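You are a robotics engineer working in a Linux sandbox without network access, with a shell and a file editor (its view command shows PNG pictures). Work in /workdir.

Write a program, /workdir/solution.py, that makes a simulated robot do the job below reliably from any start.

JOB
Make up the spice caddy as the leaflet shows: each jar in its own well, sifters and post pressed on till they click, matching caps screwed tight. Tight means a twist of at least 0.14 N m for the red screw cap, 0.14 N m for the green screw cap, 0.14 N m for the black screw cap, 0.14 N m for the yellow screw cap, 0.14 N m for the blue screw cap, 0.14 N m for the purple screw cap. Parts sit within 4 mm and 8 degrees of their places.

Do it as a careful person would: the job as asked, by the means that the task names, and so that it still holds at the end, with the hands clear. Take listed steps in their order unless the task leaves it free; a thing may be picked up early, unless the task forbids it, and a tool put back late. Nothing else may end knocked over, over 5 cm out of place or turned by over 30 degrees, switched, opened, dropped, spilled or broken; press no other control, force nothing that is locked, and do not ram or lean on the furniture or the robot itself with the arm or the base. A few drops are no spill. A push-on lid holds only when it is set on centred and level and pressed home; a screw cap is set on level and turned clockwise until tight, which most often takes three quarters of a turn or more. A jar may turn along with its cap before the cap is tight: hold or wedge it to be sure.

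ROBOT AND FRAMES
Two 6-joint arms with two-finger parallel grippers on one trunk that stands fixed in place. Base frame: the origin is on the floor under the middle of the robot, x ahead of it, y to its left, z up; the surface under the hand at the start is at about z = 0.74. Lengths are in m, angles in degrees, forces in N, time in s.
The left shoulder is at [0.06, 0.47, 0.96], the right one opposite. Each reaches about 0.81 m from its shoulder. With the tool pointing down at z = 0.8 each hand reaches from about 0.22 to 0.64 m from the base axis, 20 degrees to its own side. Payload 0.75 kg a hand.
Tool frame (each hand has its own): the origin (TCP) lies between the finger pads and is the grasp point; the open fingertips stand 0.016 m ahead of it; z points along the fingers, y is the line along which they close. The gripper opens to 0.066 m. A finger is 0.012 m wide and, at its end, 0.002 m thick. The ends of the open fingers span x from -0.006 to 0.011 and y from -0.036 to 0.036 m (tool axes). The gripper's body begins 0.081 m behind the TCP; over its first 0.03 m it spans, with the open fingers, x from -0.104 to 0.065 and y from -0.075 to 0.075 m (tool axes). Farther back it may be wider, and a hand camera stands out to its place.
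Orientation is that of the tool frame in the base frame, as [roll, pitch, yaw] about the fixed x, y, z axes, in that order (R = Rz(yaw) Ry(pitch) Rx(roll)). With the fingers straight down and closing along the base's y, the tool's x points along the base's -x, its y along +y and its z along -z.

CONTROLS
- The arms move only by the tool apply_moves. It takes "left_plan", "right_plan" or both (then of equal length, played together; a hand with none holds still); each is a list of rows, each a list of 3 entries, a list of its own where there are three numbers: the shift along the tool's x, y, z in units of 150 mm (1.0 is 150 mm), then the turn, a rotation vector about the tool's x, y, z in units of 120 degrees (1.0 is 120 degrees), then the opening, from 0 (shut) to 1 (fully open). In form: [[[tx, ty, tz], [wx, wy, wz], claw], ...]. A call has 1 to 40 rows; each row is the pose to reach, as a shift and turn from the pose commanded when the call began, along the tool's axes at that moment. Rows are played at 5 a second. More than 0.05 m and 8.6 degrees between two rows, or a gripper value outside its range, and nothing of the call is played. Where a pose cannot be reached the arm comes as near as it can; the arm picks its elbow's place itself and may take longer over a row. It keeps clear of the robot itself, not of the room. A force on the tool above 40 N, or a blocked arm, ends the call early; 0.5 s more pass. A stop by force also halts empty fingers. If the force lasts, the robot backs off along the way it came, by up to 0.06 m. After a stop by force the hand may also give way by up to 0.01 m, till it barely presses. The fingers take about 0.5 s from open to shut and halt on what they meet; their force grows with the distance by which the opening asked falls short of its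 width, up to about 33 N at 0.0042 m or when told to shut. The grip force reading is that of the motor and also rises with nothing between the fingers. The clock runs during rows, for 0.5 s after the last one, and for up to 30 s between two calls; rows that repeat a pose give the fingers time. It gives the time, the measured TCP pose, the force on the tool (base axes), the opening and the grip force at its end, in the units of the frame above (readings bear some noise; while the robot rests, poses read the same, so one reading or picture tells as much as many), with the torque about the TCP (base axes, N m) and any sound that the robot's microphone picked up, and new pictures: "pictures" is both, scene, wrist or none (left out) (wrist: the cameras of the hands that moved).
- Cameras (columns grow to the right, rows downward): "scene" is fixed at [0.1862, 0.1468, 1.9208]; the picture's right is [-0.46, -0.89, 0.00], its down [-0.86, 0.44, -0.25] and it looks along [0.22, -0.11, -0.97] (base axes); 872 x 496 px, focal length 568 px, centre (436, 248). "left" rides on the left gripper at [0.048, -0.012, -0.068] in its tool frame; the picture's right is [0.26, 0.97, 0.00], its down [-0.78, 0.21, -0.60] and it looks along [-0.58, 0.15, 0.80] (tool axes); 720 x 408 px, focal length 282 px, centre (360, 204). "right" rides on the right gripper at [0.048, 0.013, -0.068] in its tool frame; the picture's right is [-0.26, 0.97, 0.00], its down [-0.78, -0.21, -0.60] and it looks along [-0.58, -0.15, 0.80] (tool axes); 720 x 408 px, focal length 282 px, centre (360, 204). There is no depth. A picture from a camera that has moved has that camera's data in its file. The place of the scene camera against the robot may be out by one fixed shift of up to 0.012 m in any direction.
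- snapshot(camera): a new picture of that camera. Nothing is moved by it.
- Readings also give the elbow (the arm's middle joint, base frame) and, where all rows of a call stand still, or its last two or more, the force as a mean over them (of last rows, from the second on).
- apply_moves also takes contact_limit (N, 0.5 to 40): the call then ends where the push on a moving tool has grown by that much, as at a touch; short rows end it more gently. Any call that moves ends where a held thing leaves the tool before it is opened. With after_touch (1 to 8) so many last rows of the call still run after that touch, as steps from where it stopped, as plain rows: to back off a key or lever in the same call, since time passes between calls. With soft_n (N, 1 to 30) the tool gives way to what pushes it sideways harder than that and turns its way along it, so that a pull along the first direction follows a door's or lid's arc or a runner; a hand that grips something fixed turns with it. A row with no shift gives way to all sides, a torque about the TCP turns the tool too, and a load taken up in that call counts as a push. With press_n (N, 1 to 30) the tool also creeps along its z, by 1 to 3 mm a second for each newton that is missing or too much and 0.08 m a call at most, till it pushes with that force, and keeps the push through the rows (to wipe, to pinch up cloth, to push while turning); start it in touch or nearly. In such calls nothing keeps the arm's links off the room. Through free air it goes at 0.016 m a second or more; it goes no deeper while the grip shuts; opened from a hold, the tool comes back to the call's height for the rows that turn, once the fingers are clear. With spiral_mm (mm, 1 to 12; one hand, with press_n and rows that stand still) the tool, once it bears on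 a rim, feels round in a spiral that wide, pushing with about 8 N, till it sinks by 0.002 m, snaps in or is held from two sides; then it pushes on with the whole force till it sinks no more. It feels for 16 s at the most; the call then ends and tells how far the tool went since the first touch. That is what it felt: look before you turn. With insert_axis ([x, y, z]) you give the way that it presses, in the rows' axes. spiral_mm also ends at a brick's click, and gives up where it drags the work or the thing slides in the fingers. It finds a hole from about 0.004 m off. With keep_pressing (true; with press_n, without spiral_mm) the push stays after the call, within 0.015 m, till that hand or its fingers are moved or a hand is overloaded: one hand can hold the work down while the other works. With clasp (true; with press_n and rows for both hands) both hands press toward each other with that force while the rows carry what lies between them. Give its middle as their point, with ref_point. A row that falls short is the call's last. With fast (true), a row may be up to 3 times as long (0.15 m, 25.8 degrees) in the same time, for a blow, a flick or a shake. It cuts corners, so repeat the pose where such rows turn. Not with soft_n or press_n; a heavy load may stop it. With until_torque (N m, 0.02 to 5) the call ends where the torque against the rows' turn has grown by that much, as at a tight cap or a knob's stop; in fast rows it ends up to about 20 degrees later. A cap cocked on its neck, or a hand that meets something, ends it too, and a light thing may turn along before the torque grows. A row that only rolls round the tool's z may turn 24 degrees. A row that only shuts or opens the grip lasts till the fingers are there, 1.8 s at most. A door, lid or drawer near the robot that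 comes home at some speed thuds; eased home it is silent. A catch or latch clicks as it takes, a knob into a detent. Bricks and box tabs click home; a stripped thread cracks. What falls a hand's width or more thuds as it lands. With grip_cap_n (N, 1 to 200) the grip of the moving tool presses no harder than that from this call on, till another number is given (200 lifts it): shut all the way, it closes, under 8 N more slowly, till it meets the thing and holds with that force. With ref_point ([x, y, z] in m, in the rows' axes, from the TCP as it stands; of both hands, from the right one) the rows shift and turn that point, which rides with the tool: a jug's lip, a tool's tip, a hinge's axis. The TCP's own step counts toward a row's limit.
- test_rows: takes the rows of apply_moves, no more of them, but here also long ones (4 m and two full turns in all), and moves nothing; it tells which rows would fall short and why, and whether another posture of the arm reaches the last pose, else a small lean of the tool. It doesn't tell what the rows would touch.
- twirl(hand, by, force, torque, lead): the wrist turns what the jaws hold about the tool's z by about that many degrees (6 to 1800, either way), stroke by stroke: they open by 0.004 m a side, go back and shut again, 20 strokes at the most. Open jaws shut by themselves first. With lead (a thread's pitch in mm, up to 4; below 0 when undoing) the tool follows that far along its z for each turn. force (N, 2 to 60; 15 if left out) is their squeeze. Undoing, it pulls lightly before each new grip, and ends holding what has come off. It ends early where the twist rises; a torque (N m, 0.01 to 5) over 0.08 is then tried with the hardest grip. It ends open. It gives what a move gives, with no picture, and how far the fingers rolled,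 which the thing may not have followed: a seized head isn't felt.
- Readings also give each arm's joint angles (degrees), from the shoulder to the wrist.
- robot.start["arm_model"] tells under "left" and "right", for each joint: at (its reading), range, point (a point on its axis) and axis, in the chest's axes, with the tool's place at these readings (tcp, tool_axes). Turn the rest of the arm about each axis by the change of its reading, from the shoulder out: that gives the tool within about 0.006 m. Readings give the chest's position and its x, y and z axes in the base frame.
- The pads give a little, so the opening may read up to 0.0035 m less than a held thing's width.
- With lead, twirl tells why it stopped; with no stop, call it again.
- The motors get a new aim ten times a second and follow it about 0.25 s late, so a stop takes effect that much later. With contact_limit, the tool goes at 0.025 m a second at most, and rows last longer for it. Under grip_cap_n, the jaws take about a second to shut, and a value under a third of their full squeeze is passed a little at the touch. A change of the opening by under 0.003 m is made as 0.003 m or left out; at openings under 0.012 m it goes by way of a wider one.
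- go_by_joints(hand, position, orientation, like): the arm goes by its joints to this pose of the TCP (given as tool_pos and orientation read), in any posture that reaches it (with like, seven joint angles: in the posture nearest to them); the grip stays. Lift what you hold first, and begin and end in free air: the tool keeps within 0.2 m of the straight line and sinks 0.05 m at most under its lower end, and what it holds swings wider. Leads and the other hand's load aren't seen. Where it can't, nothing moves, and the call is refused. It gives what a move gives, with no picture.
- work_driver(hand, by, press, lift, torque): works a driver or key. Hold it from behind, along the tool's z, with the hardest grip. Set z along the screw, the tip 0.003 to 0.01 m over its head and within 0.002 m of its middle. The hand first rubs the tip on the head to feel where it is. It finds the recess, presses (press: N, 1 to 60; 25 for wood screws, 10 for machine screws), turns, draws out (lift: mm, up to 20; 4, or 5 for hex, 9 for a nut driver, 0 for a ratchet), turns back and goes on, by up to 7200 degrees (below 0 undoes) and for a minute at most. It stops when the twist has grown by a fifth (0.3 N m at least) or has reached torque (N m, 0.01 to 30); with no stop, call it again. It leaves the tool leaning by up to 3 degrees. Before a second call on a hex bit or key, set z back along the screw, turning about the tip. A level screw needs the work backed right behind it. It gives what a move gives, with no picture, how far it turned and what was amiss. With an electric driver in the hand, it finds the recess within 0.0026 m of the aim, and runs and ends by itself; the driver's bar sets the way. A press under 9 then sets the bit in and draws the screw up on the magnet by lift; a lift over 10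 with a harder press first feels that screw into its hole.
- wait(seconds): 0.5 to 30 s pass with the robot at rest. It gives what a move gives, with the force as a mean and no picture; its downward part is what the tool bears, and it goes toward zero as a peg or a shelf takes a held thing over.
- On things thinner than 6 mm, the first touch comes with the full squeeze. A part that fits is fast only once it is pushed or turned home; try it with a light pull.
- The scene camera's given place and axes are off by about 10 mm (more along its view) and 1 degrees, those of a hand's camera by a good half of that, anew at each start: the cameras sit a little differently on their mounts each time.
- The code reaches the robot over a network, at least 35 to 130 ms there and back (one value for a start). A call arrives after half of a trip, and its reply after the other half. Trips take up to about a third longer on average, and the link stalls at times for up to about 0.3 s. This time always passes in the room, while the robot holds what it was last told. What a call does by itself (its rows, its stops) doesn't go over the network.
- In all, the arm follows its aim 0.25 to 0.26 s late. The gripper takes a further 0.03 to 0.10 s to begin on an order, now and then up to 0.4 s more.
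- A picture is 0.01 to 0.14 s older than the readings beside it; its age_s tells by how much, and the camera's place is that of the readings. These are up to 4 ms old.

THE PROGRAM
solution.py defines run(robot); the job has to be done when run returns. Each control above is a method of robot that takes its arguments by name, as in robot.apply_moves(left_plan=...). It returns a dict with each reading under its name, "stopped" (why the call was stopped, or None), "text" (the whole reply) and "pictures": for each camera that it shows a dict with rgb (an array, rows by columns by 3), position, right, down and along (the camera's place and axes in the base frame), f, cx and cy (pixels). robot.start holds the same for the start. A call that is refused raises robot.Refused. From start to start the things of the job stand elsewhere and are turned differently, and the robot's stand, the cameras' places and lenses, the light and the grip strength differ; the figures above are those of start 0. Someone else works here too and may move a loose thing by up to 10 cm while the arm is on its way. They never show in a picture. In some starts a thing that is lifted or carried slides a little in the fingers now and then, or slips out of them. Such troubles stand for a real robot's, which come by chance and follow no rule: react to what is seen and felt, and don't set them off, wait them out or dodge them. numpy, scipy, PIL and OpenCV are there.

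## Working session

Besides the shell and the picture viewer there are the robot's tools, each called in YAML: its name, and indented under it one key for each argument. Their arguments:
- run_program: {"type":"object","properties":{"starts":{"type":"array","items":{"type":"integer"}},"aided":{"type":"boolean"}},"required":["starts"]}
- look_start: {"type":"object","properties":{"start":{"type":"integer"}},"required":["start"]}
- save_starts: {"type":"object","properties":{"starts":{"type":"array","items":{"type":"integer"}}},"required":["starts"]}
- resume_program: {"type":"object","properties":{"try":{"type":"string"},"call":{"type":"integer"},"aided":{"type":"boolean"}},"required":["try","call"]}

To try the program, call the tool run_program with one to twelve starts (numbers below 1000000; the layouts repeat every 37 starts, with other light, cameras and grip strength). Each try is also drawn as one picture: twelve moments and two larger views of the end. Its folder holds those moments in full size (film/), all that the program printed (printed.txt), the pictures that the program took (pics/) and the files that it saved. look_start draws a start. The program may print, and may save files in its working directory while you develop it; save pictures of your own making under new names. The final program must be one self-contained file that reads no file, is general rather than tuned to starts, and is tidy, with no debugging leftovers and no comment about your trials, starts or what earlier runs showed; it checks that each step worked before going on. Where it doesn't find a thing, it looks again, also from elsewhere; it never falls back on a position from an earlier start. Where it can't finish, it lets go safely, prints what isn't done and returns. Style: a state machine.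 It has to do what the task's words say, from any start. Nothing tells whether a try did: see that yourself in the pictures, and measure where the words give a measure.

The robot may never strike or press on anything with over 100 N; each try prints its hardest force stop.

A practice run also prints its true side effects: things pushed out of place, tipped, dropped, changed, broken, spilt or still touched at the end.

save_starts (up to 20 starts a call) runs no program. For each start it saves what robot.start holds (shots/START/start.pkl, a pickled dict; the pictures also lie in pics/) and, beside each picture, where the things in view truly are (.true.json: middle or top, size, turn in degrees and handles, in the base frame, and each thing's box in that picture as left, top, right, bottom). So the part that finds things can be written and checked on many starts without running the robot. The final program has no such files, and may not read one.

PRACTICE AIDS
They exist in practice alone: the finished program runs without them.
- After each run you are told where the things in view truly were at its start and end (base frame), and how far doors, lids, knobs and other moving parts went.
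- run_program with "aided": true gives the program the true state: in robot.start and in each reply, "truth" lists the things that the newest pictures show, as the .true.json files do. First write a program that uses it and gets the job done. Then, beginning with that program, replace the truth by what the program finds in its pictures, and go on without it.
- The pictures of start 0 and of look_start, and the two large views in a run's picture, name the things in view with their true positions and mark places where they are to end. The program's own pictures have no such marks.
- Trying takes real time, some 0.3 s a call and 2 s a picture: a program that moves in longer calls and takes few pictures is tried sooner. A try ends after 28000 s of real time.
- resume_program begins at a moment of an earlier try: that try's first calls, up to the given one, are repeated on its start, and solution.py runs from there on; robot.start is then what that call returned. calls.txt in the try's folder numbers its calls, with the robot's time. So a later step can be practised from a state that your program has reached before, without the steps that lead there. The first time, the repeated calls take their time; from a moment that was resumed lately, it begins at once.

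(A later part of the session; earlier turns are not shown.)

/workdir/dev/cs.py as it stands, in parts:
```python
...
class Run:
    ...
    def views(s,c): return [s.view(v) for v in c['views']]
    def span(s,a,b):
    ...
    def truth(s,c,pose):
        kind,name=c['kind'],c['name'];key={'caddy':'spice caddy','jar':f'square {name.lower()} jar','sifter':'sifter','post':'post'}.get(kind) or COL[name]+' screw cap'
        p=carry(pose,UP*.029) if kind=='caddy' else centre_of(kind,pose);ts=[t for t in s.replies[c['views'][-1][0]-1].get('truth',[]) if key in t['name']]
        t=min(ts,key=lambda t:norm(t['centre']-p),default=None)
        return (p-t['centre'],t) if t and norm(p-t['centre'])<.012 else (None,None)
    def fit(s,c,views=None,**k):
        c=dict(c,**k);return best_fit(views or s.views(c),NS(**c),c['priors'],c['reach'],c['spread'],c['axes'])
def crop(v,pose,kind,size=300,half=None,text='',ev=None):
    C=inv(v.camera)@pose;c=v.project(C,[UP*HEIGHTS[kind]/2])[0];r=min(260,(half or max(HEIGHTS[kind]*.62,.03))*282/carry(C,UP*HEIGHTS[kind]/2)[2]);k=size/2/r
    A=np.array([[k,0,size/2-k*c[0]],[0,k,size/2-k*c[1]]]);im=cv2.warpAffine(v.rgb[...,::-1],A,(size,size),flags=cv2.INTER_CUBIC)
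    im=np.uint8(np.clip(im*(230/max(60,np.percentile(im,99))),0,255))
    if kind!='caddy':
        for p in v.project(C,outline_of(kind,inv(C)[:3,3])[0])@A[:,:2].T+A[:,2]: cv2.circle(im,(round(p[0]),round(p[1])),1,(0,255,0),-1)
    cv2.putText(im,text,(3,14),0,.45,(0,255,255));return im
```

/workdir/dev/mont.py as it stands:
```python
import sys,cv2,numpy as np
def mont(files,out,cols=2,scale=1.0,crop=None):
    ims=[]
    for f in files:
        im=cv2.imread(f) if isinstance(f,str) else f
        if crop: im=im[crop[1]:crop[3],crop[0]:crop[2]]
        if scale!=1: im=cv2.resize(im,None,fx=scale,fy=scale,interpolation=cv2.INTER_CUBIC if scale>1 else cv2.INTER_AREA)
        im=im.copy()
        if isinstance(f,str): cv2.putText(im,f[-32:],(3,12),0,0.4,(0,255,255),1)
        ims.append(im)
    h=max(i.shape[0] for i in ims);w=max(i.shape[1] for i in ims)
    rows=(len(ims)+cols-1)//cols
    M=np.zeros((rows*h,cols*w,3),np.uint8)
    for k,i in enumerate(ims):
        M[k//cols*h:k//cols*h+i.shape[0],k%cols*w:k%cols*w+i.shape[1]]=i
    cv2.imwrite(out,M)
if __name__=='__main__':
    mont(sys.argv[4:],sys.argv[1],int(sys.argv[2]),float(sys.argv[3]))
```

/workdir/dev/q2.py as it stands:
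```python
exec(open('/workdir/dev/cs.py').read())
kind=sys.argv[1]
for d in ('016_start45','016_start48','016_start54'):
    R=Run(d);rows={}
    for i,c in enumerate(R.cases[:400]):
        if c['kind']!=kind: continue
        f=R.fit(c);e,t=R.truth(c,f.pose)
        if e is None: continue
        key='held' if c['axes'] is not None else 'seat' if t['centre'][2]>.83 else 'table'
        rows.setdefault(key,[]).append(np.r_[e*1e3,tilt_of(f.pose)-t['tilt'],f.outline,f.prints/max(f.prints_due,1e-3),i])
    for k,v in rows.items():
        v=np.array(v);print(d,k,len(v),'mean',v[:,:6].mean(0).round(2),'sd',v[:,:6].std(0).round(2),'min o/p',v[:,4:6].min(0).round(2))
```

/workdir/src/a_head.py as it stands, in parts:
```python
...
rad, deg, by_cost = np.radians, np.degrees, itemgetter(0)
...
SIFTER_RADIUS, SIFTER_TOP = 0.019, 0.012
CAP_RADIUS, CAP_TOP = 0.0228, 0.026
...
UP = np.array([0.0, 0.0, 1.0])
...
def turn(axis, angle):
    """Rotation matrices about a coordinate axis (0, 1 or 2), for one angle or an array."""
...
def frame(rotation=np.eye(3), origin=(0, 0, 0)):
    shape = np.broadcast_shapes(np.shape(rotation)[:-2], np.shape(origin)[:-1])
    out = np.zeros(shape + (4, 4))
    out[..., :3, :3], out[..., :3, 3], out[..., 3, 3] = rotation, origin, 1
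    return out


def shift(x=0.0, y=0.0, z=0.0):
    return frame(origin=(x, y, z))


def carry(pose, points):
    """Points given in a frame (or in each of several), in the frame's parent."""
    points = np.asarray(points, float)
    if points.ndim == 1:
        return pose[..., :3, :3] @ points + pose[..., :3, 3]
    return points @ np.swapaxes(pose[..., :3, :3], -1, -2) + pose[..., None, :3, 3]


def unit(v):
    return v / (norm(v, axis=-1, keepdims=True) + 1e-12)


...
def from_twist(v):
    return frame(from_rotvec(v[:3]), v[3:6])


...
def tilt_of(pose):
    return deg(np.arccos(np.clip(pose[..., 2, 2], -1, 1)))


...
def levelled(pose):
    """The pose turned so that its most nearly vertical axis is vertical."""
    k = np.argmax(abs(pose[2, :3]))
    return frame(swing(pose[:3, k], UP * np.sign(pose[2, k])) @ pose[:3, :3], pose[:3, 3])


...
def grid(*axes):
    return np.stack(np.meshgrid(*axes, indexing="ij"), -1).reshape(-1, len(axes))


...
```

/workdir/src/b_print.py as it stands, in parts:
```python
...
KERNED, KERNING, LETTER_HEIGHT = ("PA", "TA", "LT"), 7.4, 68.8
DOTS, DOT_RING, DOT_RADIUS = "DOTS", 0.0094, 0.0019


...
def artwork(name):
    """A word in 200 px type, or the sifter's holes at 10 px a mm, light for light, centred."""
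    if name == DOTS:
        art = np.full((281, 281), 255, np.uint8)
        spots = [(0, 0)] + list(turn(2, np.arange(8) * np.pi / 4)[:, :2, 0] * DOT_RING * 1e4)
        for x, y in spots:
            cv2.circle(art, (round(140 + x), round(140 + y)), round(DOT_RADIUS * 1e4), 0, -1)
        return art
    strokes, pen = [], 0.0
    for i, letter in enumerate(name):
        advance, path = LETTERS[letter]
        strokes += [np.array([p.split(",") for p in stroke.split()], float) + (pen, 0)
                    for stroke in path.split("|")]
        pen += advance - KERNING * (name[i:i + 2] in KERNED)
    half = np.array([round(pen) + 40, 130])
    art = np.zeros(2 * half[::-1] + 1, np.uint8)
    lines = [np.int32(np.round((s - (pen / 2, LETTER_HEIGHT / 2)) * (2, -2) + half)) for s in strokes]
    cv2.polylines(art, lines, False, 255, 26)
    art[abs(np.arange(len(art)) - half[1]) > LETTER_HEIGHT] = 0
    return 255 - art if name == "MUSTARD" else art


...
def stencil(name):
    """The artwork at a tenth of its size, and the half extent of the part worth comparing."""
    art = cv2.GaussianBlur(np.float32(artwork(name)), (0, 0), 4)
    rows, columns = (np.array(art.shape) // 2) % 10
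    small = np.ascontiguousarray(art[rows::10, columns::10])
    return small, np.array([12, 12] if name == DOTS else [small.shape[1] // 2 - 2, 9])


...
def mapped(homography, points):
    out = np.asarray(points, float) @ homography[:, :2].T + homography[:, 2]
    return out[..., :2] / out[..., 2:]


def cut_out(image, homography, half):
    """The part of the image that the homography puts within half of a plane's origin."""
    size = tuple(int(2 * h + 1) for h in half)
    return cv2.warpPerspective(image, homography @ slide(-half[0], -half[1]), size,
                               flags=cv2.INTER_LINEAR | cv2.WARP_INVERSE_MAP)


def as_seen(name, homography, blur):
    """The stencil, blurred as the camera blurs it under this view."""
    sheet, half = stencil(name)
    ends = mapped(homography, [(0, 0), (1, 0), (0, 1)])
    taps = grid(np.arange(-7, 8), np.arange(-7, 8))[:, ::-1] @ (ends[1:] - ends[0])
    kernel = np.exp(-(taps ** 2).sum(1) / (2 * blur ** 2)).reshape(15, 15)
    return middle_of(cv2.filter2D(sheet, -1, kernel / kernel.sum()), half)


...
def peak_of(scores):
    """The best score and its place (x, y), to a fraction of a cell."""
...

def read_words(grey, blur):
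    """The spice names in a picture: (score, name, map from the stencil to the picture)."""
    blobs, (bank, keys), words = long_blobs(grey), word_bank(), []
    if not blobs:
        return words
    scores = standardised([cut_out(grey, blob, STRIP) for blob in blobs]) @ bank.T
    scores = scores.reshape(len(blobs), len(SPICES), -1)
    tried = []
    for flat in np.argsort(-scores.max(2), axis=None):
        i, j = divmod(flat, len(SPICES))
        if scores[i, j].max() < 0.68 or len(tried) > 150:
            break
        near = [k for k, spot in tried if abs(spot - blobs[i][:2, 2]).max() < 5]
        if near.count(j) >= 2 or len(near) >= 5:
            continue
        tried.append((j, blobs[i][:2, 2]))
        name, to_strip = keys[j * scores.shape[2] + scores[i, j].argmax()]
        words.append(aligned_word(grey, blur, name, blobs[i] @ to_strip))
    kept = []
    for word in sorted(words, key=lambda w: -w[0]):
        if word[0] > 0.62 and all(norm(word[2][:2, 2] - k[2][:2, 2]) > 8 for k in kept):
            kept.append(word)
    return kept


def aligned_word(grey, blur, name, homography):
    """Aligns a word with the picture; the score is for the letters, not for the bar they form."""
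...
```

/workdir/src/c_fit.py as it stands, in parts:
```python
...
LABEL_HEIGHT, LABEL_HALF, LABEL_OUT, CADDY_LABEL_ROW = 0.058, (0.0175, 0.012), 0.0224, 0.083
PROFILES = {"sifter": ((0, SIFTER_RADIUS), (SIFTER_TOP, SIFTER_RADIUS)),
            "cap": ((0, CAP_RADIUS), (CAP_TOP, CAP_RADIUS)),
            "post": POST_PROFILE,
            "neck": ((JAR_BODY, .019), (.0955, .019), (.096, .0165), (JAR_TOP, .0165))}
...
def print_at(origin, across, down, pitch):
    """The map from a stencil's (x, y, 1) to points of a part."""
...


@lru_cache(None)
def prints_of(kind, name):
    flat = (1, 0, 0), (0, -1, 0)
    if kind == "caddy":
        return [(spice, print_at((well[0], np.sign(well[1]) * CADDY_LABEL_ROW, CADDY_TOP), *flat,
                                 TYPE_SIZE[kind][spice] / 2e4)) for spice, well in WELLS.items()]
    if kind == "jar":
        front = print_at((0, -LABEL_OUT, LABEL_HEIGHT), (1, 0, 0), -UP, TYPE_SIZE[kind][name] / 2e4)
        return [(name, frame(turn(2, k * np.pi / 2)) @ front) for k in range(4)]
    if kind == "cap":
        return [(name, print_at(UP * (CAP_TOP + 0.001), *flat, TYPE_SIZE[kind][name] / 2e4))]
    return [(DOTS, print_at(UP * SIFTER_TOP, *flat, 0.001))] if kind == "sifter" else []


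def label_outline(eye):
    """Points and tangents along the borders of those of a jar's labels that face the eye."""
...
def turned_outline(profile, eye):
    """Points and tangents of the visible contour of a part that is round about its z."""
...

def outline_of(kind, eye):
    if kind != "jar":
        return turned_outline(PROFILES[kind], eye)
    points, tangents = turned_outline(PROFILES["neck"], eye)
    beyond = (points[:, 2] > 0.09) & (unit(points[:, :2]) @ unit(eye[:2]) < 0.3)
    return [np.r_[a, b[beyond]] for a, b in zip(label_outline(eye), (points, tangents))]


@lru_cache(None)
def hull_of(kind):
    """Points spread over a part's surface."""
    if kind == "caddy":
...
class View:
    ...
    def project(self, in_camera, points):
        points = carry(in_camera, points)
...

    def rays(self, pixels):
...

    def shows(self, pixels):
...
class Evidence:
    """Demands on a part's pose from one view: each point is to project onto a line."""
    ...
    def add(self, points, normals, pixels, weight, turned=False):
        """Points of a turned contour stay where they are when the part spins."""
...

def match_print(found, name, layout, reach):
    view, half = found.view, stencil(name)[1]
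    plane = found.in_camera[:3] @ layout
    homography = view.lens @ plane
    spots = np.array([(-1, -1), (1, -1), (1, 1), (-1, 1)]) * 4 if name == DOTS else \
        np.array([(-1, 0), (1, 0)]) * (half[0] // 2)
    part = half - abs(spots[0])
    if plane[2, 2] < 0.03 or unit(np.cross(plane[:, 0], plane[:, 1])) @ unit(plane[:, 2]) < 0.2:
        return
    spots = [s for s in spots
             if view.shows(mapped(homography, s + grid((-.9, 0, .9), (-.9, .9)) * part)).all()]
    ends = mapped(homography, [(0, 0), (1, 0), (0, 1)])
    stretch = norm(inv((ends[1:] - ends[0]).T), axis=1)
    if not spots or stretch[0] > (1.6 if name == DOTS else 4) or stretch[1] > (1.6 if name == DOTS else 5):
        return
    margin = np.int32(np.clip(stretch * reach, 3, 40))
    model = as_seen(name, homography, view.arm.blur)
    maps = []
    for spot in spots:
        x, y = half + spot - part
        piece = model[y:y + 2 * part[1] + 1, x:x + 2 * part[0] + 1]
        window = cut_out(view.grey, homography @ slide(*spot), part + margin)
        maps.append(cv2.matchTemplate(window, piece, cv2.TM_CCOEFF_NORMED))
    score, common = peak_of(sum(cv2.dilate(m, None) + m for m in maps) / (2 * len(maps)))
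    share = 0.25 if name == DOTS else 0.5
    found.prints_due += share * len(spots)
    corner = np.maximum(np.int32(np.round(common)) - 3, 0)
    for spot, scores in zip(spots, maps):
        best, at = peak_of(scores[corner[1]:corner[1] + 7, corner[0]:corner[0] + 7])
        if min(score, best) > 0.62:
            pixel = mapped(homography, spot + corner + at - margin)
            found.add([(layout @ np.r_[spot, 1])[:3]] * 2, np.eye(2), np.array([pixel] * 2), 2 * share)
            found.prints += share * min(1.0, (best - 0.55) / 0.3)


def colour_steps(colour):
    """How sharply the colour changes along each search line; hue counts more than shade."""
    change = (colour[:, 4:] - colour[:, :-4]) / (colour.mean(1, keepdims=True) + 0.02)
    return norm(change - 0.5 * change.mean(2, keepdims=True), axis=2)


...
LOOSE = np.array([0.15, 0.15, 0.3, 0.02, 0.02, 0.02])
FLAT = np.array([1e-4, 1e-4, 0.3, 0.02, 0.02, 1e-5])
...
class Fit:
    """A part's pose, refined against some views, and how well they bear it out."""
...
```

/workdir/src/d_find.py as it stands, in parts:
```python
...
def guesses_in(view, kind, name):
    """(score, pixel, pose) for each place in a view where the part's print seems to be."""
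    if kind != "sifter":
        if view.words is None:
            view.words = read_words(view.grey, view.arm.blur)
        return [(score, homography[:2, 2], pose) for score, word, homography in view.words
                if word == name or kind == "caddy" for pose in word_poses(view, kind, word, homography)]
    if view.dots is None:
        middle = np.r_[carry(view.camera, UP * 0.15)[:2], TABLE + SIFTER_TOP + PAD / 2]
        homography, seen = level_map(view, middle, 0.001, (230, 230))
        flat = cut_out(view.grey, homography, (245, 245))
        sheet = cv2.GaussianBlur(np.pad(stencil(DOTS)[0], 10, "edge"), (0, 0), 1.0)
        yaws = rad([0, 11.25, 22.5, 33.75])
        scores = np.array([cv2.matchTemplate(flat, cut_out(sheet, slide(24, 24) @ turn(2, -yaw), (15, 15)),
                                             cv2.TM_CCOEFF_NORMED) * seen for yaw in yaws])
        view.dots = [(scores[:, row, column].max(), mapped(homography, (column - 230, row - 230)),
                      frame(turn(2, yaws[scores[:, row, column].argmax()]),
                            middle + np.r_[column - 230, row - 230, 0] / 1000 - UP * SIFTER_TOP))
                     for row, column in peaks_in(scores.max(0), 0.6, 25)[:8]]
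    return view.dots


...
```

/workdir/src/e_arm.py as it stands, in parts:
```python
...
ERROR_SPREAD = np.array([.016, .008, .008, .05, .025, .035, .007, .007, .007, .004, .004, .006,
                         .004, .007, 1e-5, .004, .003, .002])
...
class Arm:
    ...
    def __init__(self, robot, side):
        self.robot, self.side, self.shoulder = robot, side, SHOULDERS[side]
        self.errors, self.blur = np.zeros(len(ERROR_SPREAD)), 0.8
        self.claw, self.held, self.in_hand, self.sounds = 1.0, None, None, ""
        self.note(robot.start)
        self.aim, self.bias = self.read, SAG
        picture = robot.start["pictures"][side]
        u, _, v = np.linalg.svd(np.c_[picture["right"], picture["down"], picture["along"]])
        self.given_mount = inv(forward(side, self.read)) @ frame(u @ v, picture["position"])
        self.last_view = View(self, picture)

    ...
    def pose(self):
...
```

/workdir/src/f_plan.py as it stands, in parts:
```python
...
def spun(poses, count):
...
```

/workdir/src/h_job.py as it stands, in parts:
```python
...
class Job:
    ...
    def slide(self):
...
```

View /workdir/v/q3.png

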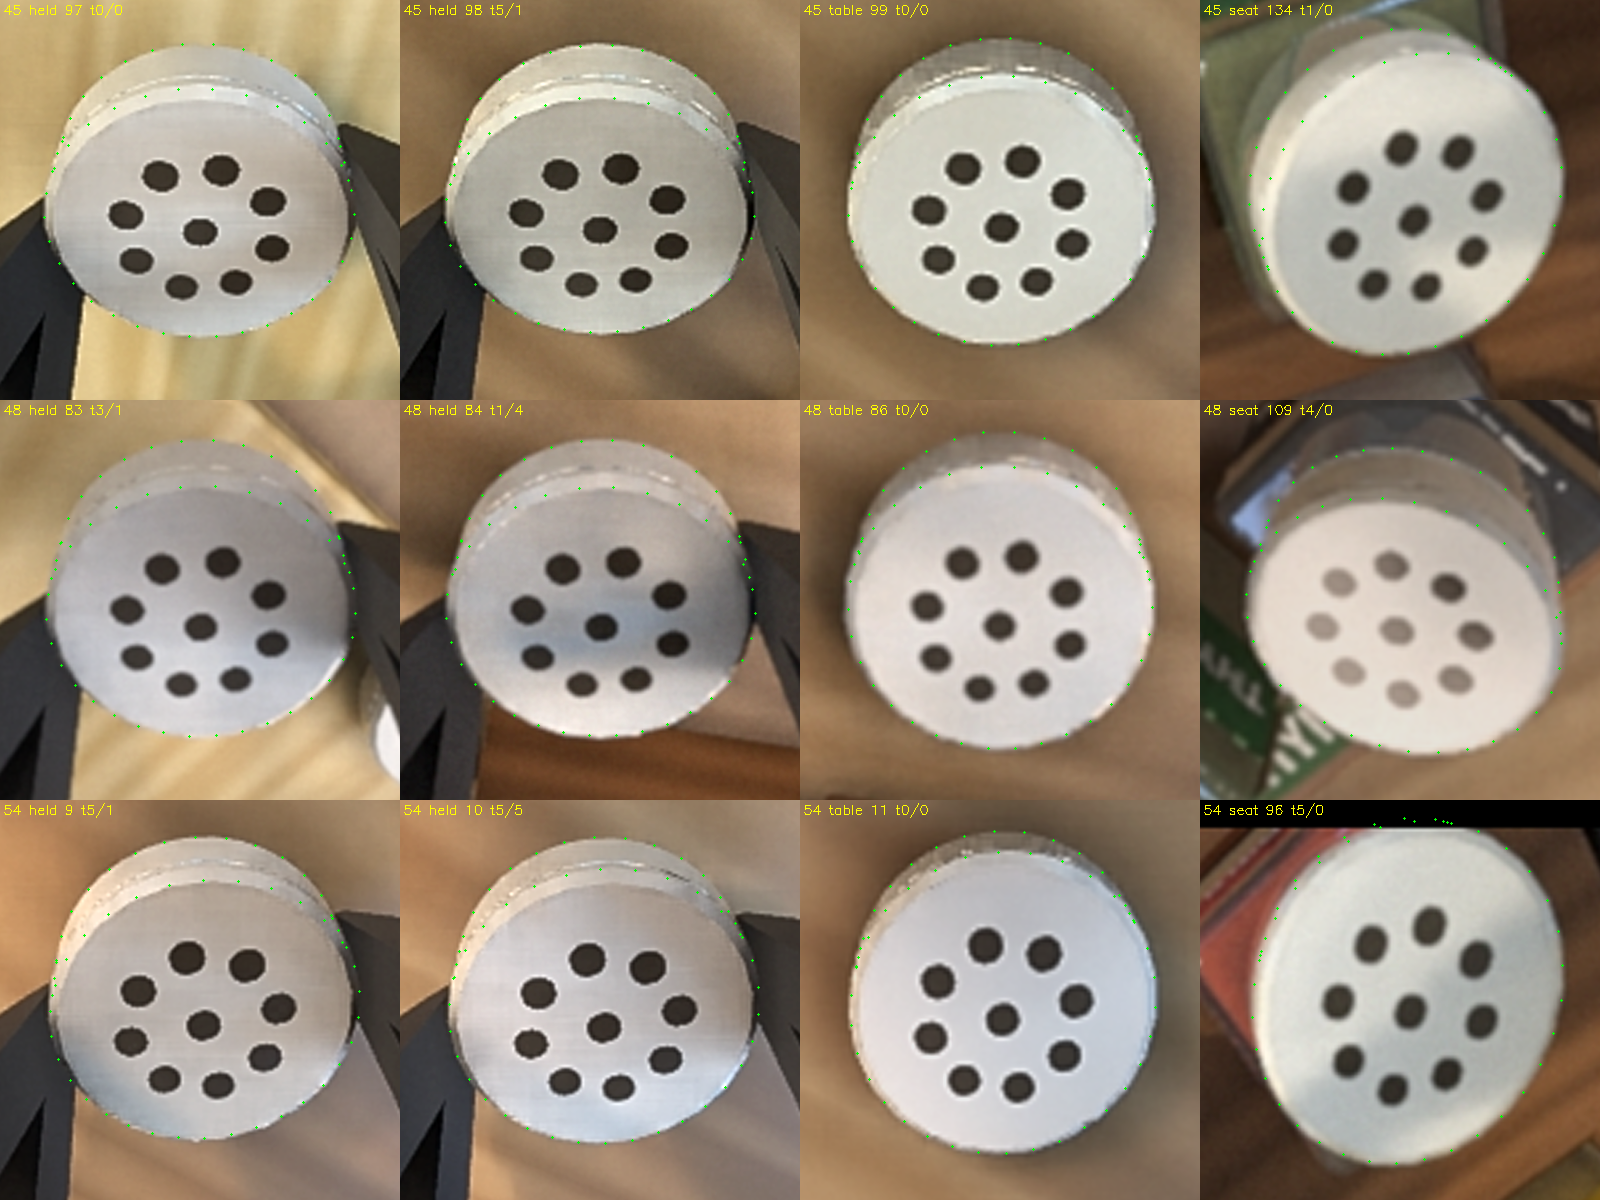

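```bash
cd /workdir; cat > dev/q4.py <<'E'
exec(open('/workdir/dev/cs.py').read())
from scipy.optimize import least_squares
P=np.r_[[[0,0,0]],turn(2,np.arange(8)*np.pi/4)[:,:,0]]
def dots(v,pose):
    C=inv(v.camera)@pose;px=v.project(C,P*DOT_RING+UP*SIFTER_TOP);s=v.lens[0,0]/C[2,3]*.001;out=[]
    for p in px:
        for _ in range(4):
            r=int(3.2*s)+1;g=cv2.getRectSubPix(v.grey,(2*r+1,2*r+1),tuple(map(float,p)));y,x=np.mgrid[-r:r+1,-r:r+1]
            w=np.maximum(0,np.percentile(g,70)*.9-g)*(np.hypot(x,y)<2.9*s);p=p+np.array([(w*x).sum(),(w*y).sum()])/w.sum()
        out.append(p)
    return np.array(out)
if __name__=='__main__':
  for d in ('016_start45','016_start48','016_start54'):
    R=Run(d)
    for i,c in enumerate(R.cases[:300]):
        if c['kind']!='sifter' or len(c['views'])<2: continue
        e,t=R.truth(c,c['pose'])
        if e is None: continue
        V=R.views(c);f=R.fit(c,V);V=[e.view for e in f.evidence if e.prints>.9]
        if len(V)<2: continue
        base=max(norm(a.camera[:3,3]-b.camera[:3,3]) for a in V for b in V)
        if base<.06 and i%4: continue
        X=[dots(v,f.pose) for v in V];T=f.pose@shift(z=SIFTER_TOP)
        def res(p): return np.concatenate([(v.project(inv(v.camera)@T@from_twist(p),P*p[6])-x).ravel() for v,x in zip(V,X)])
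        o=least_squares(res,np.r_[np.zeros(6),DOT_RING],x_scale=[1,1,1,.01,.01,.01,.01]);Q=T@from_twist(o.x)
        print(d[-2:],i,len(V),'base %.2f ring %.2f z-true %.1f truez %.3f tilt %.1f/%d rms %.2f'%(base,o.x[6]*1e3,(Q[2,3]-t['centre'][2])*1e3,t['centre'][2],tilt_of(Q),t['tilt'],o.fun.std()),t.get('size'))
E
python3 dev/q4.py
```

```text
45 96 2 base 0.04 ring 9.14 z-true 6.0 truez 0.756 tilt 0.1/0 rms 0.08 [0.038, 0.038, 0.012]
45 105 2 base 0.07 ring 9.17 z-true 6.5 truez 0.851 tilt 0.2/0 rms 0.03 [0.038, 0.038, 0.012]
45 120 2 base 0.04 ring 9.10 z-true 6.7 truez 0.746 tilt 0.1/0 rms 0.09 [0.038, 0.038, 0.012]
45 134 2 base 0.06 ring 9.21 z-true 6.4 truez 0.851 tilt 0.6/0 rms 0.09 [0.038, 0.038, 0.012]
45 144 2 base 0.07 ring 9.21 z-true 6.8 truez 0.851 tilt 0.2/0 rms 0.07 [0.038, 0.038, 0.012]
45 160 2 base 0.13 ring 9.18 z-true 6.7 truez 0.851 tilt 0.3/0 rms 0.08 [0.038, 0.038, 0.012]
45 192 2 base 0.04 ring 9.18 z-true 7.6 truez 0.756 tilt 0.6/0 rms 0.12 [0.038, 0.038, 0.012]
45 222 2 base 0.11 ring 9.19 z-true 6.2 truez 0.851 tilt 0.1/0 rms 0.20 [0.038, 0.038, 0.012]
45 255 2 base 0.09 ring 9.17 z-true 7.1 truez 0.851 tilt 0.8/0 rms 0.12 [0.038, 0.038, 0.012]
48 104 2 base 0.04 ring 9.14 z-true 7.3 truez 0.746 tilt 0.2/0 rms 0.13 [0.038, 0.038, 0.012]
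48 109 2 base 0.13 ring 9.16 z-true 6.8 truez 0.851 tilt 0.1/0 rms 0.09 [0.038, 0.038, 0.012]
48 128 2 base 0.03 ring 9.10 z-true 6.8 truez 0.756 tilt 0.1/0 rms 0.05 [0.038, 0.038, 0.012]
48 132 2 base 0.10 ring 9.15 z-true 7.0 truez 0.851 tilt 0.3/0 rms 0.26 [0.038, 0.038, 0.012]
48 171 2 base 0.10 ring 9.17 z-true 6.4 truez 0.851 tilt 0.3/0 rms 0.04 [0.038, 0.038, 0.012]
48 181 2 base 0.14 ring 9.17 z-true 6.9 truez 0.851 tilt 0.1/0 rms 0.05 [0.038, 0.038, 0.012]
54 8 2 base 0.04 ring 9.10 z-true 7.1 truez 0.746 tilt 0.5/0 rms 0.10 [0.038, 0.038, 0.012]
54 56 2 base 0.04 ring 9.11 z-true 7.1 truez 0.756 tilt 0.3/0 rms 0.15 [0.038, 0.038, 0.012]
54 60 2 base 0.10 ring 9.15 z-true 6.7 truez 0.851 tilt 0.4/0 rms 0.22 [0.038, 0.038, 0.012]
54 96 2 base 0.10 ring 9.14 z-true 6.7 truez 0.851 tilt 0.1/0 rms 0.09 [0.038, 0.038, 0.012]
54 130 2 base 0.12 ring 9.21 z-true 5.6 truez 0.851 tilt 0.1/0 rms 0.03 [0.038, 0.038, 0.012]
54 163 2 base 0.09 ring 9.17 z-true 6.4 truez 0.851 tilt 0.1/0 rms 0.17 [0.038, 0.038, 0.012]
54 166 2 base 0.18 ring 9.17 z-true 6.5 truez 0.851 tilt 0.2/0 rms 0.04 [0.038, 0.038, 0.012]
54 218 2 base 0.10 ring 9.16 z-true 6.6 truez 0.851 tilt 0.1/0 rms 0.22 [0.038, 0.038, 0.012]
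```

```bash
cd /workdir; python3 - <<'E'
from dev.ed import *
sub('b','''DOTS, DOT_RING, DOT_RADIUS = "DOTS", 0.0094, 0.0019
''','''DOTS, DOT_RADIUS = "DOTS", 1.9
DOT_SPOTS = np.r_[[(0, 0)], turn(2, np.arange(8) * np.pi / 4)[:, :2, 0] * 9.16]
''')
sub('b','''        spots = [(0, 0)] + list(turn(2, np.arange(8) * np.pi / 4)[:, :2, 0] * DOT_RING * 1e4)
        for x, y in spots:
            cv2.circle(art, (round(140 + x), round(140 + y)), round(DOT_RADIUS * 1e4), 0, -1)''','''        for x, y in DOT_SPOTS * 10:
            cv2.circle(art, (round(140 + x), round(140 + y)), round(DOT_RADIUS * 10), 0, -1)''')
sub('c','print_at(UP * SIFTER_TOP, *flat, 0.001)','print_at(UP * (SIFTER_TOP + 0.0005), *flat, 0.001)')
cut('c','def match_print(','def colour_steps','''def match_print(found, name, layout, reach):
    """Looks for a print within reach (px) of its place, if it faces the camera and is large enough."""
    plane = found.in_camera[:3] @ layout
    if plane[2, 2] < 0.03 or unit(np.cross(plane[:, 0], plane[:, 1])) @ unit(plane[:, 2]) < 0.2:
        return
    homography = found.view.lens @ plane
    ends = mapped(homography, [(0, 0), (1, 0), (0, 1)])
    stretch = norm(inv((ends[1:] - ends[0]).T), axis=1)
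    if stretch[0] < (1.6 if name == DOTS else 4) and stretch[1] < (1.6 if name == DOTS else 5):
        margin = np.int32(np.clip(stretch * reach, 3, 40))
        (match_dots if name == DOTS else match_word)(found, name, layout, homography, margin)


def match_word(found, name, layout, homography, margin):
    """Measures where each half of a word is."""
    view, half = found.view, stencil(name)[1]
    part = half - (half[0] // 2, 0)
    spots = [s for s in (part - half, half - part)
             if view.shows(mapped(homography, s + grid((-.9, 0, .9), (-.9, .9)) * part)).all()]
    if not spots:
        return
    model, maps = as_seen(name, homography), []
    for spot in spots:
        x, y = half + spot - part
        piece = model[y:y + 2 * part[1] + 1, x:x + 2 * part[0] + 1]
        window = cut_out(view.grey, homography @ slide(*spot), part + margin)
        maps.append(cv2.matchTemplate(window, piece, cv2.TM_CCOEFF_NORMED))
    score, common = peak_of(sum(cv2.dilate(m, None) + m for m in maps) / (2 * len(maps)))
    found.prints_due += len(spots) / 2
    corner = np.maximum(np.int32(np.round(common)) - 3, 0)
    for spot, scores in zip(spots, maps):
        best, at = peak_of(scores[corner[1]:corner[1] + 7, corner[0]:corner[0] + 7])
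        if min(score, best) > 0.62:
            pixel = mapped(homography, spot + corner + at - margin)
            found.add([(layout @ np.r_[spot, 1])[:3]] * 2, np.eye(2), np.array([pixel] * 2), 1.0)
            found.prints += min(1.0, (best - 0.55) / 0.3) / 2


def match_dots(found, name, layout, homography, margin):
    """Measures where each of the sifter's holes is, however it is spun."""
    view, margin = found.view, margin.max()
    if not view.shows(mapped(homography, DOT_SPOTS * 1.25)).all():
        return
    found.prints_due += 1
    tries = []
    for spin in turn(2, rad([0, 11.25, 22.5, 33.75])):
        window = cut_out(view.grey, homography @ spin, stencil(name)[1] + margin)
        score, at = peak_of(cv2.matchTemplate(window, as_seen(name, homography @ spin), cv2.TM_CCOEFF_NORMED))
        tries.append((score, mapped(spin, DOT_SPOTS + at - margin)))
    score, spots = max(tries, key=by_cost)
    if score < 0.6:
        return
    cells = grid(np.arange(-6, 7), np.arange(-6, 7)) / 2
    for _ in range(3):
        patches = cv2.remap(view.grey, np.float32(mapped(homography, spots[:, None] + cells)), None, cv2.INTER_LINEAR)
        dark = np.maximum(0, 0.9 * np.percentile(patches, 70, 1)[:, None] - patches) * (norm(cells, axis=1) < 2.95)
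        spots = spots + dark @ cells / (dark.sum(1)[:, None] + 1e-9)
    spin = turn(2, np.angle(np.vdot(DOT_SPOTS @ (1, 1j), spots @ (1, 1j))))
    points = np.c_[DOT_SPOTS, np.ones(9)] @ (layout[:3] @ spin).T
    found.add(np.repeat(points, 2, 0), np.tile(np.eye(2), (9, 1)), np.repeat(mapped(homography, spots), 2, 0), 1.5)
    found.prints += min(1.0, (score - 0.5) / 0.3)


''')
sub('b','def as_seen(name, homography, blur):','def as_seen(name, homography):')
sub('b','(2 * blur ** 2)','(2 * CAMERA_BLUR ** 2)')
sub('b','DOTS, DOT_RADIUS = "DOTS", 1.9','CAMERA_BLUR = 0.8\nDOTS, DOT_RADIUS = "DOTS", 1.9')
sub('b','def read_words(grey, blur):','def read_words(grey):')
sub('b','aligned_word(grey, blur, ','aligned_word(grey, ',0)
sub('b','as_seen(name, homography, blur)','as_seen(name, homography)',0)
sub('d','read_words(view.grey, view.arm.blur)','read_words(view.grey)')
sub('e','self.errors, self.blur = np.zeros(len(ERROR_SPREAD)), 0.8','self.errors = np.zeros(len(ERROR_SPREAD))')
E
cat > dev/q5.py <<'E'
exec(open('/workdir/dev/cs.py').read())
import collections
acc=collections.defaultdict(list);me=match_edges
for d in ('016_start45','016_start48','016_start54'):
    R=Run(d)
    for i,c in enumerate(R.cases[:300]):
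        if c['kind']!='sifter': continue
        e,t=R.truth(c,c['pose'])
        if e is None: continue
        key='held' if c['axes'] is not None else 'seat' if t['centre'][2]>.83 else 'table'
        for v in R.views(c):
            match_edges=lambda *a:0
            f=Fit([v],'sifter','',c['pose'],(5,3,2),LOOSE);match_edges=me
            if f.prints<.9: continue
            e=Evidence(v,f.pose);me(e,'sifter',4);r=e.rows;eye=inv(e.in_camera)[:3,3]
            px=v.project(e.in_camera,r[:,:3]);miss=r[:,5]-(r[:,3:5]*px).sum(1)
            dr=(r[:,3:5]*(v.project(e.in_camera,r[:,:3]+.001*unit(r[:,:3]*(1,1,0)))-px)).sum(1)
            cs=unit(r[:,:2])@unit(eye[:2])
            for z,c_,m in zip(r[:,2],cs,miss/dr): acc[key,'top' if z>.0119 else 'bot' if z<1e-4 else 'side','near' if c_>.6 else 'far' if c_<-.6 else 'mid+' if c_>0 else 'mid-'].append(m)
for k in sorted(acc): print(k,len(acc[k]),np.percentile(acc[k],[10,25,50,75,90]).round(2))
E
python3 dev/q5.py; python3 dev/q2.py sifter
```

```text
('held', 'bot', 'mid+') 257 [-0.35 -0.26 -0.17 -0.08  0.02]
('held', 'bot', 'near') 814 [-0.58 -0.48 -0.37 -0.3  -0.22]
('held', 'side', 'mid+') 254 [-0.25 -0.18 -0.09 -0.04  0.  ]
('held', 'side', 'near') 3 [-0.13 -0.12 -0.09 -0.08 -0.07]
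('held', 'top', 'far') 775 [-1.08 -0.98 -0.88 -0.76 -0.63]
('held', 'top', 'mid+') 105 [-0.35 -0.16  0.02  0.17  0.47]
('held', 'top', 'mid-') 157 [-0.97 -0.82 -0.63 -0.5  -0.39]
('held', 'top', 'near') 751 [-0.    0.08  0.23  0.42  0.79]
('seat', 'bot', 'mid+') 137 [-0.88 -0.29 -0.1   0.03  0.61]
('seat', 'bot', 'near') 390 [-0.73 -0.24 -0.11  0.11  0.92]
('seat', 'side', 'mid+') 218 [-1.37 -0.16 -0.05  0.    0.11]
('seat', 'side', 'near') 24 [-1.38 -0.48 -0.02  0.16  0.3 ]
('seat', 'top', 'far') 423 [-0.96 -0.84 -0.59 -0.39 -0.3 ]
('seat', 'top', 'mid+') 279 [-1.27 -0.23 -0.09  0.04  0.28]
('seat', 'top', 'mid-') 283 [-1.08 -0.72 -0.33 -0.23 -0.15]
('seat', 'top', 'near') 416 [-1.41 -0.22  0.09  0.23  0.65]
('table', 'bot', 'mid+') 566 [-1.66 -0.91 -0.3  -0.13 -0.03]
('table', 'bot', 'near') 1173 [-0.79 -0.55 -0.38 -0.25 -0.18]
('table', 'side', 'mid+') 755 [-0.84 -0.29 -0.12 -0.04  0.02]
('table', 'top', 'far') 1208 [-1.04 -0.97 -0.9  -0.8  -0.69]
('table', 'top', 'mid+') 821 [-1.23 -0.21 -0.07  0.1   0.25]
('table', 'top', 'mid-') 824 [-1.1  -0.96 -0.65 -0.36 -0.26]
('table', 'top', 'near') 1194 [0.   0.07 0.17 0.3  0.47]
016_start45 table 27 mean [ 1.56 -2.68 -0.94  0.38  0.74  1.  ] sd [1.07 0.37 0.75 0.2  0.07 0.02] min o/p [0.55 0.88]
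016_start45 held 44 mean [ 1.59 -2.79 -0.26  0.08  0.72  0.91] sd [1.05 0.47 0.86 0.49 0.08 0.14] min o/p [0.45 0.5 ]
016_start45 seat 9 mean [ 1.61 -2.83 -0.1   1.12  0.69  1.  ] sd [0.33 0.2  0.31 0.42 0.09 0.  ] min o/p [0.58 1.  ]
016_start48 table 10 mean [-3.29  1.89 -0.31  0.49  0.72  1.  ] sd [0.63 0.53 0.56 0.26 0.09 0.01] min o/p [0.56 0.96]
016_start48 held 27 mean [-3.37  2.31 -0.32 -0.15  0.61  0.84] sd [0.62 0.43 0.78 0.52 0.23 0.31] min o/p [0. 0.]
016_start48 seat 31 mean [ 3.05  0.56 -1.2   1.19  0.29  0.38] sd [5.52 1.54 0.99 0.38 0.32 0.48] min o/p [0. 0.]
016_start54 table 44 mean [ 2.98  0.92 -0.69  0.57  0.72  0.99] sd [0.52 0.59 0.4  0.22 0.06 0.04] min o/p [0.6  0.81]
016_start54 held 44 mean [ 2.77  1.03 -0.59  0.02  0.68  0.96] sd [0.67 0.57 0.3  0.56 0.04 0.1 ] min o/p [0.58 0.63]
016_start54 seat 7 mean [ 1.45  1.05 -0.16  1.1   0.67  1.  ] sd [0.22 0.37 0.35 0.62 0.08 0.  ] min o/p [0.58 1.  ]
```

```bash
cd /workdir; python3 - <<'E'
from dev.ed import *
sub('c','"sifter": ((0, SIFTER_RADIUS), (SIFTER_TOP, SIFTER_RADIUS)),','"sifter": ((0, .0186), (.001, .0189), (.0108, .0189), (SIFTER_TOP, .0181)),')
cut('c','def outline_of','@lru_cache(None)\ndef hull_of','''def outline_of(kind, eye):
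    """Points and tangents of those edges of a part that show clearly from the eye."""
    points, tangents = turned_outline(PROFILES["neck" if kind == "jar" else kind], eye)
    beyond = unit(points[:, :2]) @ unit(eye[:2]) < 0.3
    if kind == "jar":
        return [np.r_[a, b[beyond & (points[:, 2] > 0.09)]] for a, b in zip(label_outline(eye), (points, tangents))]
    clear = beyond | (points[:, 2] < SIFTER_TOP) | (kind != "sifter")
    return points[clear], tangents[clear]


''')
E
python3 dev/q2.py sifter
cat > dev/q6.py <<'E'
exec(open('/workdir/dev/cs.py').read())
kind,want=sys.argv[1],sys.argv[2];ims=[]
for d in ('016_start45','016_start48','016_start54'):
    R=Run(d);cnt=0
    for i,c in enumerate(R.cases[:400]):
        if c['kind']!=kind: continue
        e,t=R.truth(c,c['pose'])
        if e is None: continue
        key='held' if c['axes'] is not None else 'seat' if t['centre'][2]>.83 else 'table'
        if key!=want: continue
        V=R.views(c);f=R.fit(c,V)
        if not eval(sys.argv[3]): continue
        cnt+=1
        if cnt%int(sys.argv[4]): continue
        ims.append(crop(V[-1],f.pose,kind,320,None,f'{d[-2:]} {i} t{tilt_of(f.pose):.0f}/{t["tilt"]} o{f.outline:.2f} p{f.prints:.1f}/{f.prints_due} z{t["centre"][2]}'))
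print(len(ims));mont(ims[:15],'v/q.png',5)
E
python3 dev/q6.py cap seat 'f.prints>0' 2
```

```text
016_start45 table 27 mean [ 1.24 -2.84 -0.13  0.43  0.77  0.99] sd [1.13 0.33 0.72 0.32 0.07 0.03] min o/p [0.59 0.86]
016_start45 held 44 mean [ 1.2  -2.92  0.44  0.02  0.8   0.91] sd [1.07 0.49 0.94 0.45 0.05 0.14] min o/p [0.65 0.49]
016_start45 seat 9 mean [ 1.62 -2.91  0.28  0.94  0.65  1.  ] sd [0.38 0.23 0.27 0.35 0.06 0.  ] min o/p [0.54 1.  ]
016_start48 table 10 mean [-3.6   1.83  0.45  0.54  0.77  1.  ] sd [0.62 0.38 0.67 0.29 0.07 0.01] min o/p [0.67 0.97]
016_start48 held 27 mean [-3.76  2.13  0.4  -0.17  0.71  0.83] sd [0.51 0.34 1.03 0.47 0.25 0.31] min o/p [0. 0.]
016_start48 seat 31 mean [ 2.97  0.46 -1.02  1.1   0.29  0.38] sd [5.51 1.71 0.99 0.39 0.32 0.48] min o/p [0. 0.]
016_start54 table 44 mean [2.7  0.71 0.02 0.59 0.77 0.99] sd [0.5  0.51 0.4  0.31 0.07 0.04] min o/p [0.59 0.81]
016_start54 held 44 mean [ 2.35  0.85  0.08 -0.01  0.82  0.96] sd [0.66 0.42 0.32 0.37 0.02 0.1 ] min o/p [0.77 0.62]
016_start54 seat 7 mean [1.46 0.97 0.08 1.03 0.65 1.  ] sd [0.17 0.34 0.39 0.68 0.08 0.  ] min o/p [0.57 1.  ]
17
```

View /workdir/v/q.png

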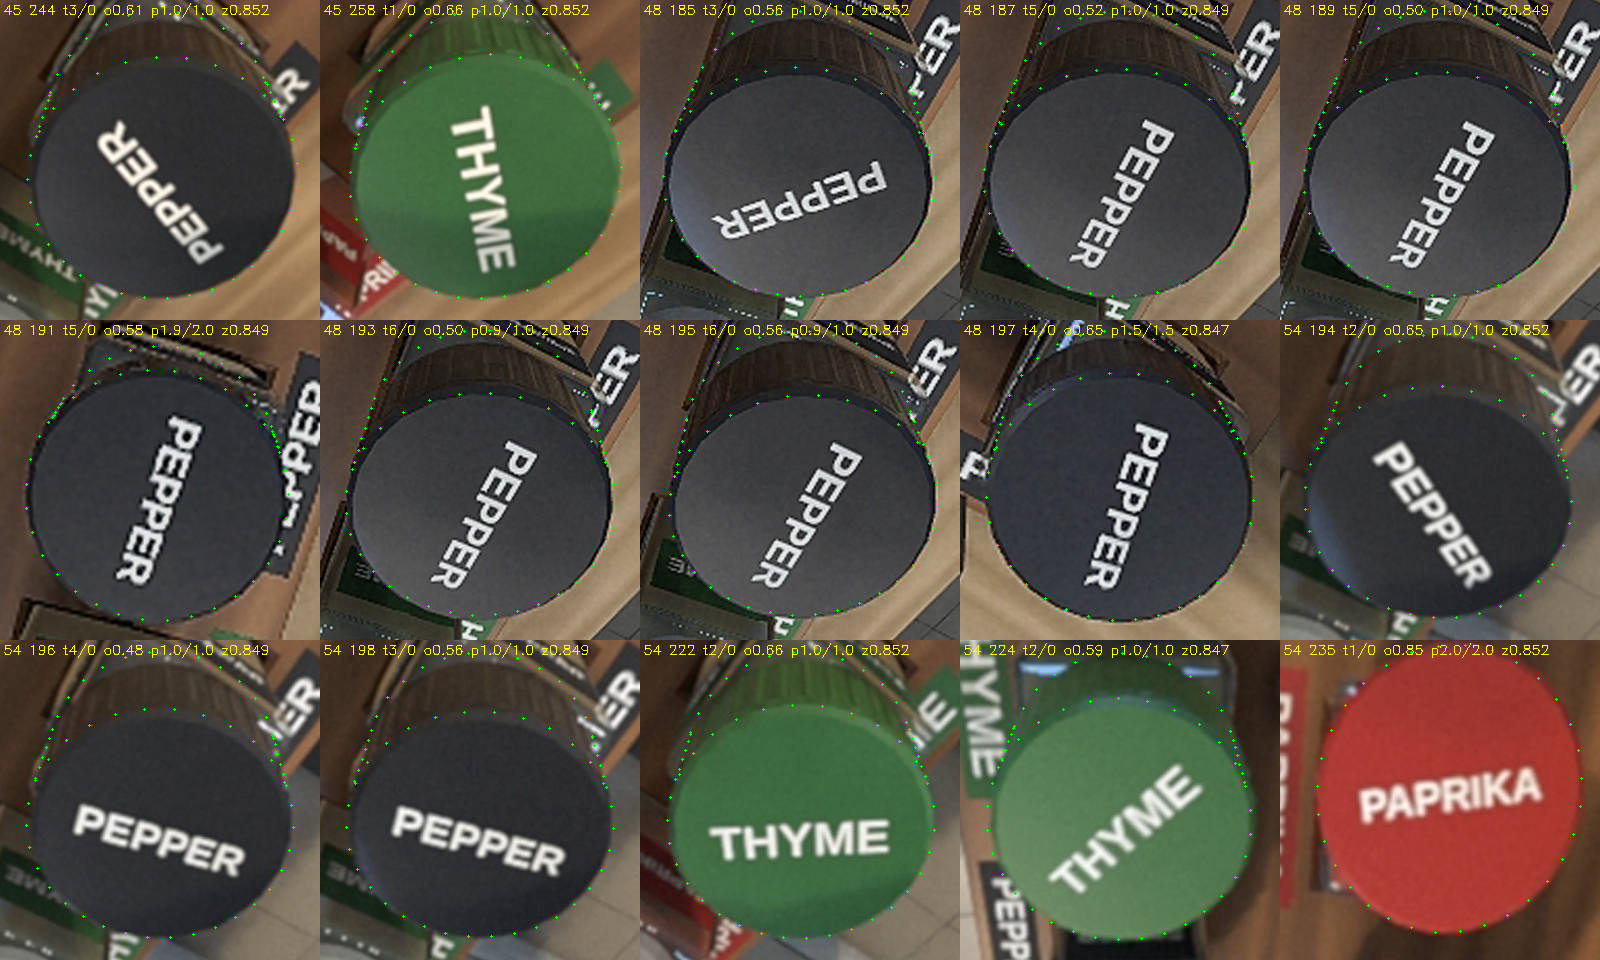

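```bash
cd /workdir; cat > dev/q7.py <<'E'
exec(open('/workdir/dev/cs.py').read())
import collections
acc=collections.defaultdict(list);me=match_edges
for d in ('016_start45','016_start48','016_start54'):
    R=Run(d)
    for i,c in enumerate(R.cases[:300]):
        if c['kind']!='cap' or c['axes'] is not None: continue
        e,t=R.truth(c,c['pose'])
        if e is None or t['tilt']>0: continue
        key='seat' if t['centre'][2]>.83 else 'table'
        P=levelled(c['pose']);P[2,3]=t['centre'][2]-.013
        for v in R.views(c):
            f=Fit([v],'cap',c['name'],P,(5,3,2),FLAT)
            if f.prints<.9: continue
            e=f.evidence[0];r=e.rows[e.rows[:,6]>.5];C=inv(v.camera)@f.pose
            ray=v.rays(r[:,5].reshape(2,2));hit=carry(inv(f.pose),v.camera[:3,3]+ray*((f.pose[2,3]+.027-v.camera[2,3])/ray[:,2:]));eye=inv(C)[:3,3]
            acc[key,'word','len',c['name']].append(100*(norm(hit[1]-hit[0])/norm(r[2,:3]-r[0,:3])-1));acc[key,'word','toward'].append(hit.mean(0)[:2]@unit(eye[:2])*1e3)
            e=Evidence(v,f.pose);me(e,'cap',4);r=e.rows
            px=v.project(e.in_camera,r[:,:3]);miss=r[:,5]-(r[:,3:5]*px).sum(1)
            dr=(r[:,3:5]*(v.project(e.in_camera,r[:,:3]+.001*unit(r[:,:3]*(1,1,0)))-px)).sum(1)
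            cs=unit(r[:,:2])@unit(eye[:2])
            for z,c_,m in zip(r[:,2],cs,miss/dr): acc[key,'top' if z>.0259 else 'bot' if z<1e-4 else 'side','near' if c_>.6 else 'far' if c_<-.6 else 'mid+' if c_>0 else 'mid-'].append(m)
for k in sorted(acc): print(k,len(acc[k]),np.percentile(acc[k],[10,25,50,75,90]).round(2))
E
python3 dev/q7.py
```

```text
('seat', 'bot', 'mid+') 107 [-0.51  0.02  0.49  0.91  1.45]
('seat', 'bot', 'near') 409 [-0.42 -0.19  0.03  0.73  1.41]
('seat', 'side', 'mid+') 438 [-0.62  0.06  0.36  0.57  1.07]
('seat', 'side', 'near') 84 [-1.05 -0.31 -0.03  0.44  1.17]
('seat', 'top', 'far') 426 [-0.45 -0.28 -0.12  0.04  0.23]
('seat', 'top', 'mid+') 298 [-0.83 -0.22 -0.02  0.15  0.5 ]
('seat', 'top', 'mid-') 294 [-0.6  -0.38 -0.13  0.02  0.16]
('seat', 'top', 'near') 448 [-1.32 -0.27 -0.04  0.14  0.86]
('seat', 'word', 'len', 'PAPRIKA') 7 [-0.52 -0.41 -0.32 -0.09  0.03]
('seat', 'word', 'len', 'PEPPER') 29 [-0.85 -0.77 -0.43 -0.26 -0.01]
('seat', 'word', 'len', 'THYME') 11 [-0.43 -0.24 -0.04  0.16  0.22]
('seat', 'word', 'toward') 47 [-0.33 -0.3  -0.2  -0.11 -0.04]
('table', 'bot', 'mid+') 473 [-0.23 -0.1   0.04  0.24  0.37]
('table', 'bot', 'near') 1102 [-0.34 -0.26 -0.19 -0.07  0.03]
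('table', 'side', 'mid+') 1391 [-0.83 -0.06  0.26  0.42  0.55]
('table', 'top', 'far') 1135 [-0.37 -0.29 -0.2  -0.06  0.13]
('table', 'top', 'mid+') 753 [-0.93 -0.14  0.05  0.27  0.53]
('table', 'top', 'mid-') 753 [-0.54 -0.36 -0.19 -0.06  0.04]
('table', 'top', 'near') 1132 [-0.05  0.05  0.15  0.25  0.41]
('table', 'word', 'len', 'MUSTARD') 2 [-0.68 -0.6  -0.48 -0.36 -0.29]
('table', 'word', 'len', 'PAPRIKA') 25 [-0.23 -0.1   0.1   0.53  1.36]
('table', 'word', 'len', 'PEPPER') 9 [-0.9  -0.51 -0.43 -0.23 -0.19]
('table', 'word', 'len', 'SALT') 56 [-0.27 -0.2  -0.11 -0.    0.06]
('table', 'word', 'len', 'THYME') 26 [-0.04  0.04  0.2   0.5   0.64]
('table', 'word', 'toward') 118 [-0.31 -0.23 -0.19 -0.15 -0.06]
```

```bash
cd /workdir; python3 - <<'E'
from dev.ed import *
sub('c','"cap": ((0, CAP_RADIUS), (CAP_TOP, CAP_RADIUS)),','"cap": ((0, .0226), (.001, .023), (.024, .023), (CAP_TOP, .0227)),')
sub('c','CAP_TOP + 0.001','CAP_TOP + 0.0007')
E
cat > dev/q8.py <<'E'
exec(open('/workdir/dev/cs.py').read())
R=Run(sys.argv[1]);V=R.span(1,int(sys.argv[2]));print(len(V))
t=[t for r in R.replies[:int(sys.argv[2])] for t in r.get('truth',[]) if 'mustard jar' in t['name']][0];print(t)
P=frame(turn(2,rad(t['yaw'])),np.array(t['centre'])+(-.004,.003,-.052));ims=[]
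for v in V:
    c=v.project(inv(v.camera)@P,[UP*.05])
    if v.shows(c)[0]:
        f=Fit([v],'jar','MUSTARD',P,(8,4,2));g=[round(s,2) for s,px,_ in guesses_in(v,'jar','MUSTARD') if norm(px-c[0])<60]
        ims.append(crop(v,P,'jar',260,None,f'{v.n} d{norm(v.camera[:3,3]-t["centre"]):.2f} p{f.prints:.1f}/{f.prints_due} o{f.outline:.2f} {g}'))
mont(ims,'v/q.png',6)
mont([v.rgb[...,::-1] for v in V if 70<v.n<92],'v/q2.png',4,.55)
E
python3 dev/q8.py 016_start48 260
```

```text
89
{'name': 'square mustard jar', 'centre': [0.501, 0.484, 0.802], 'size': [0.044, 0.044, 0.104], 'yaw': -80.0, 'tilt': 0, 'foot_top_z': [0.75, 0.854]}
```

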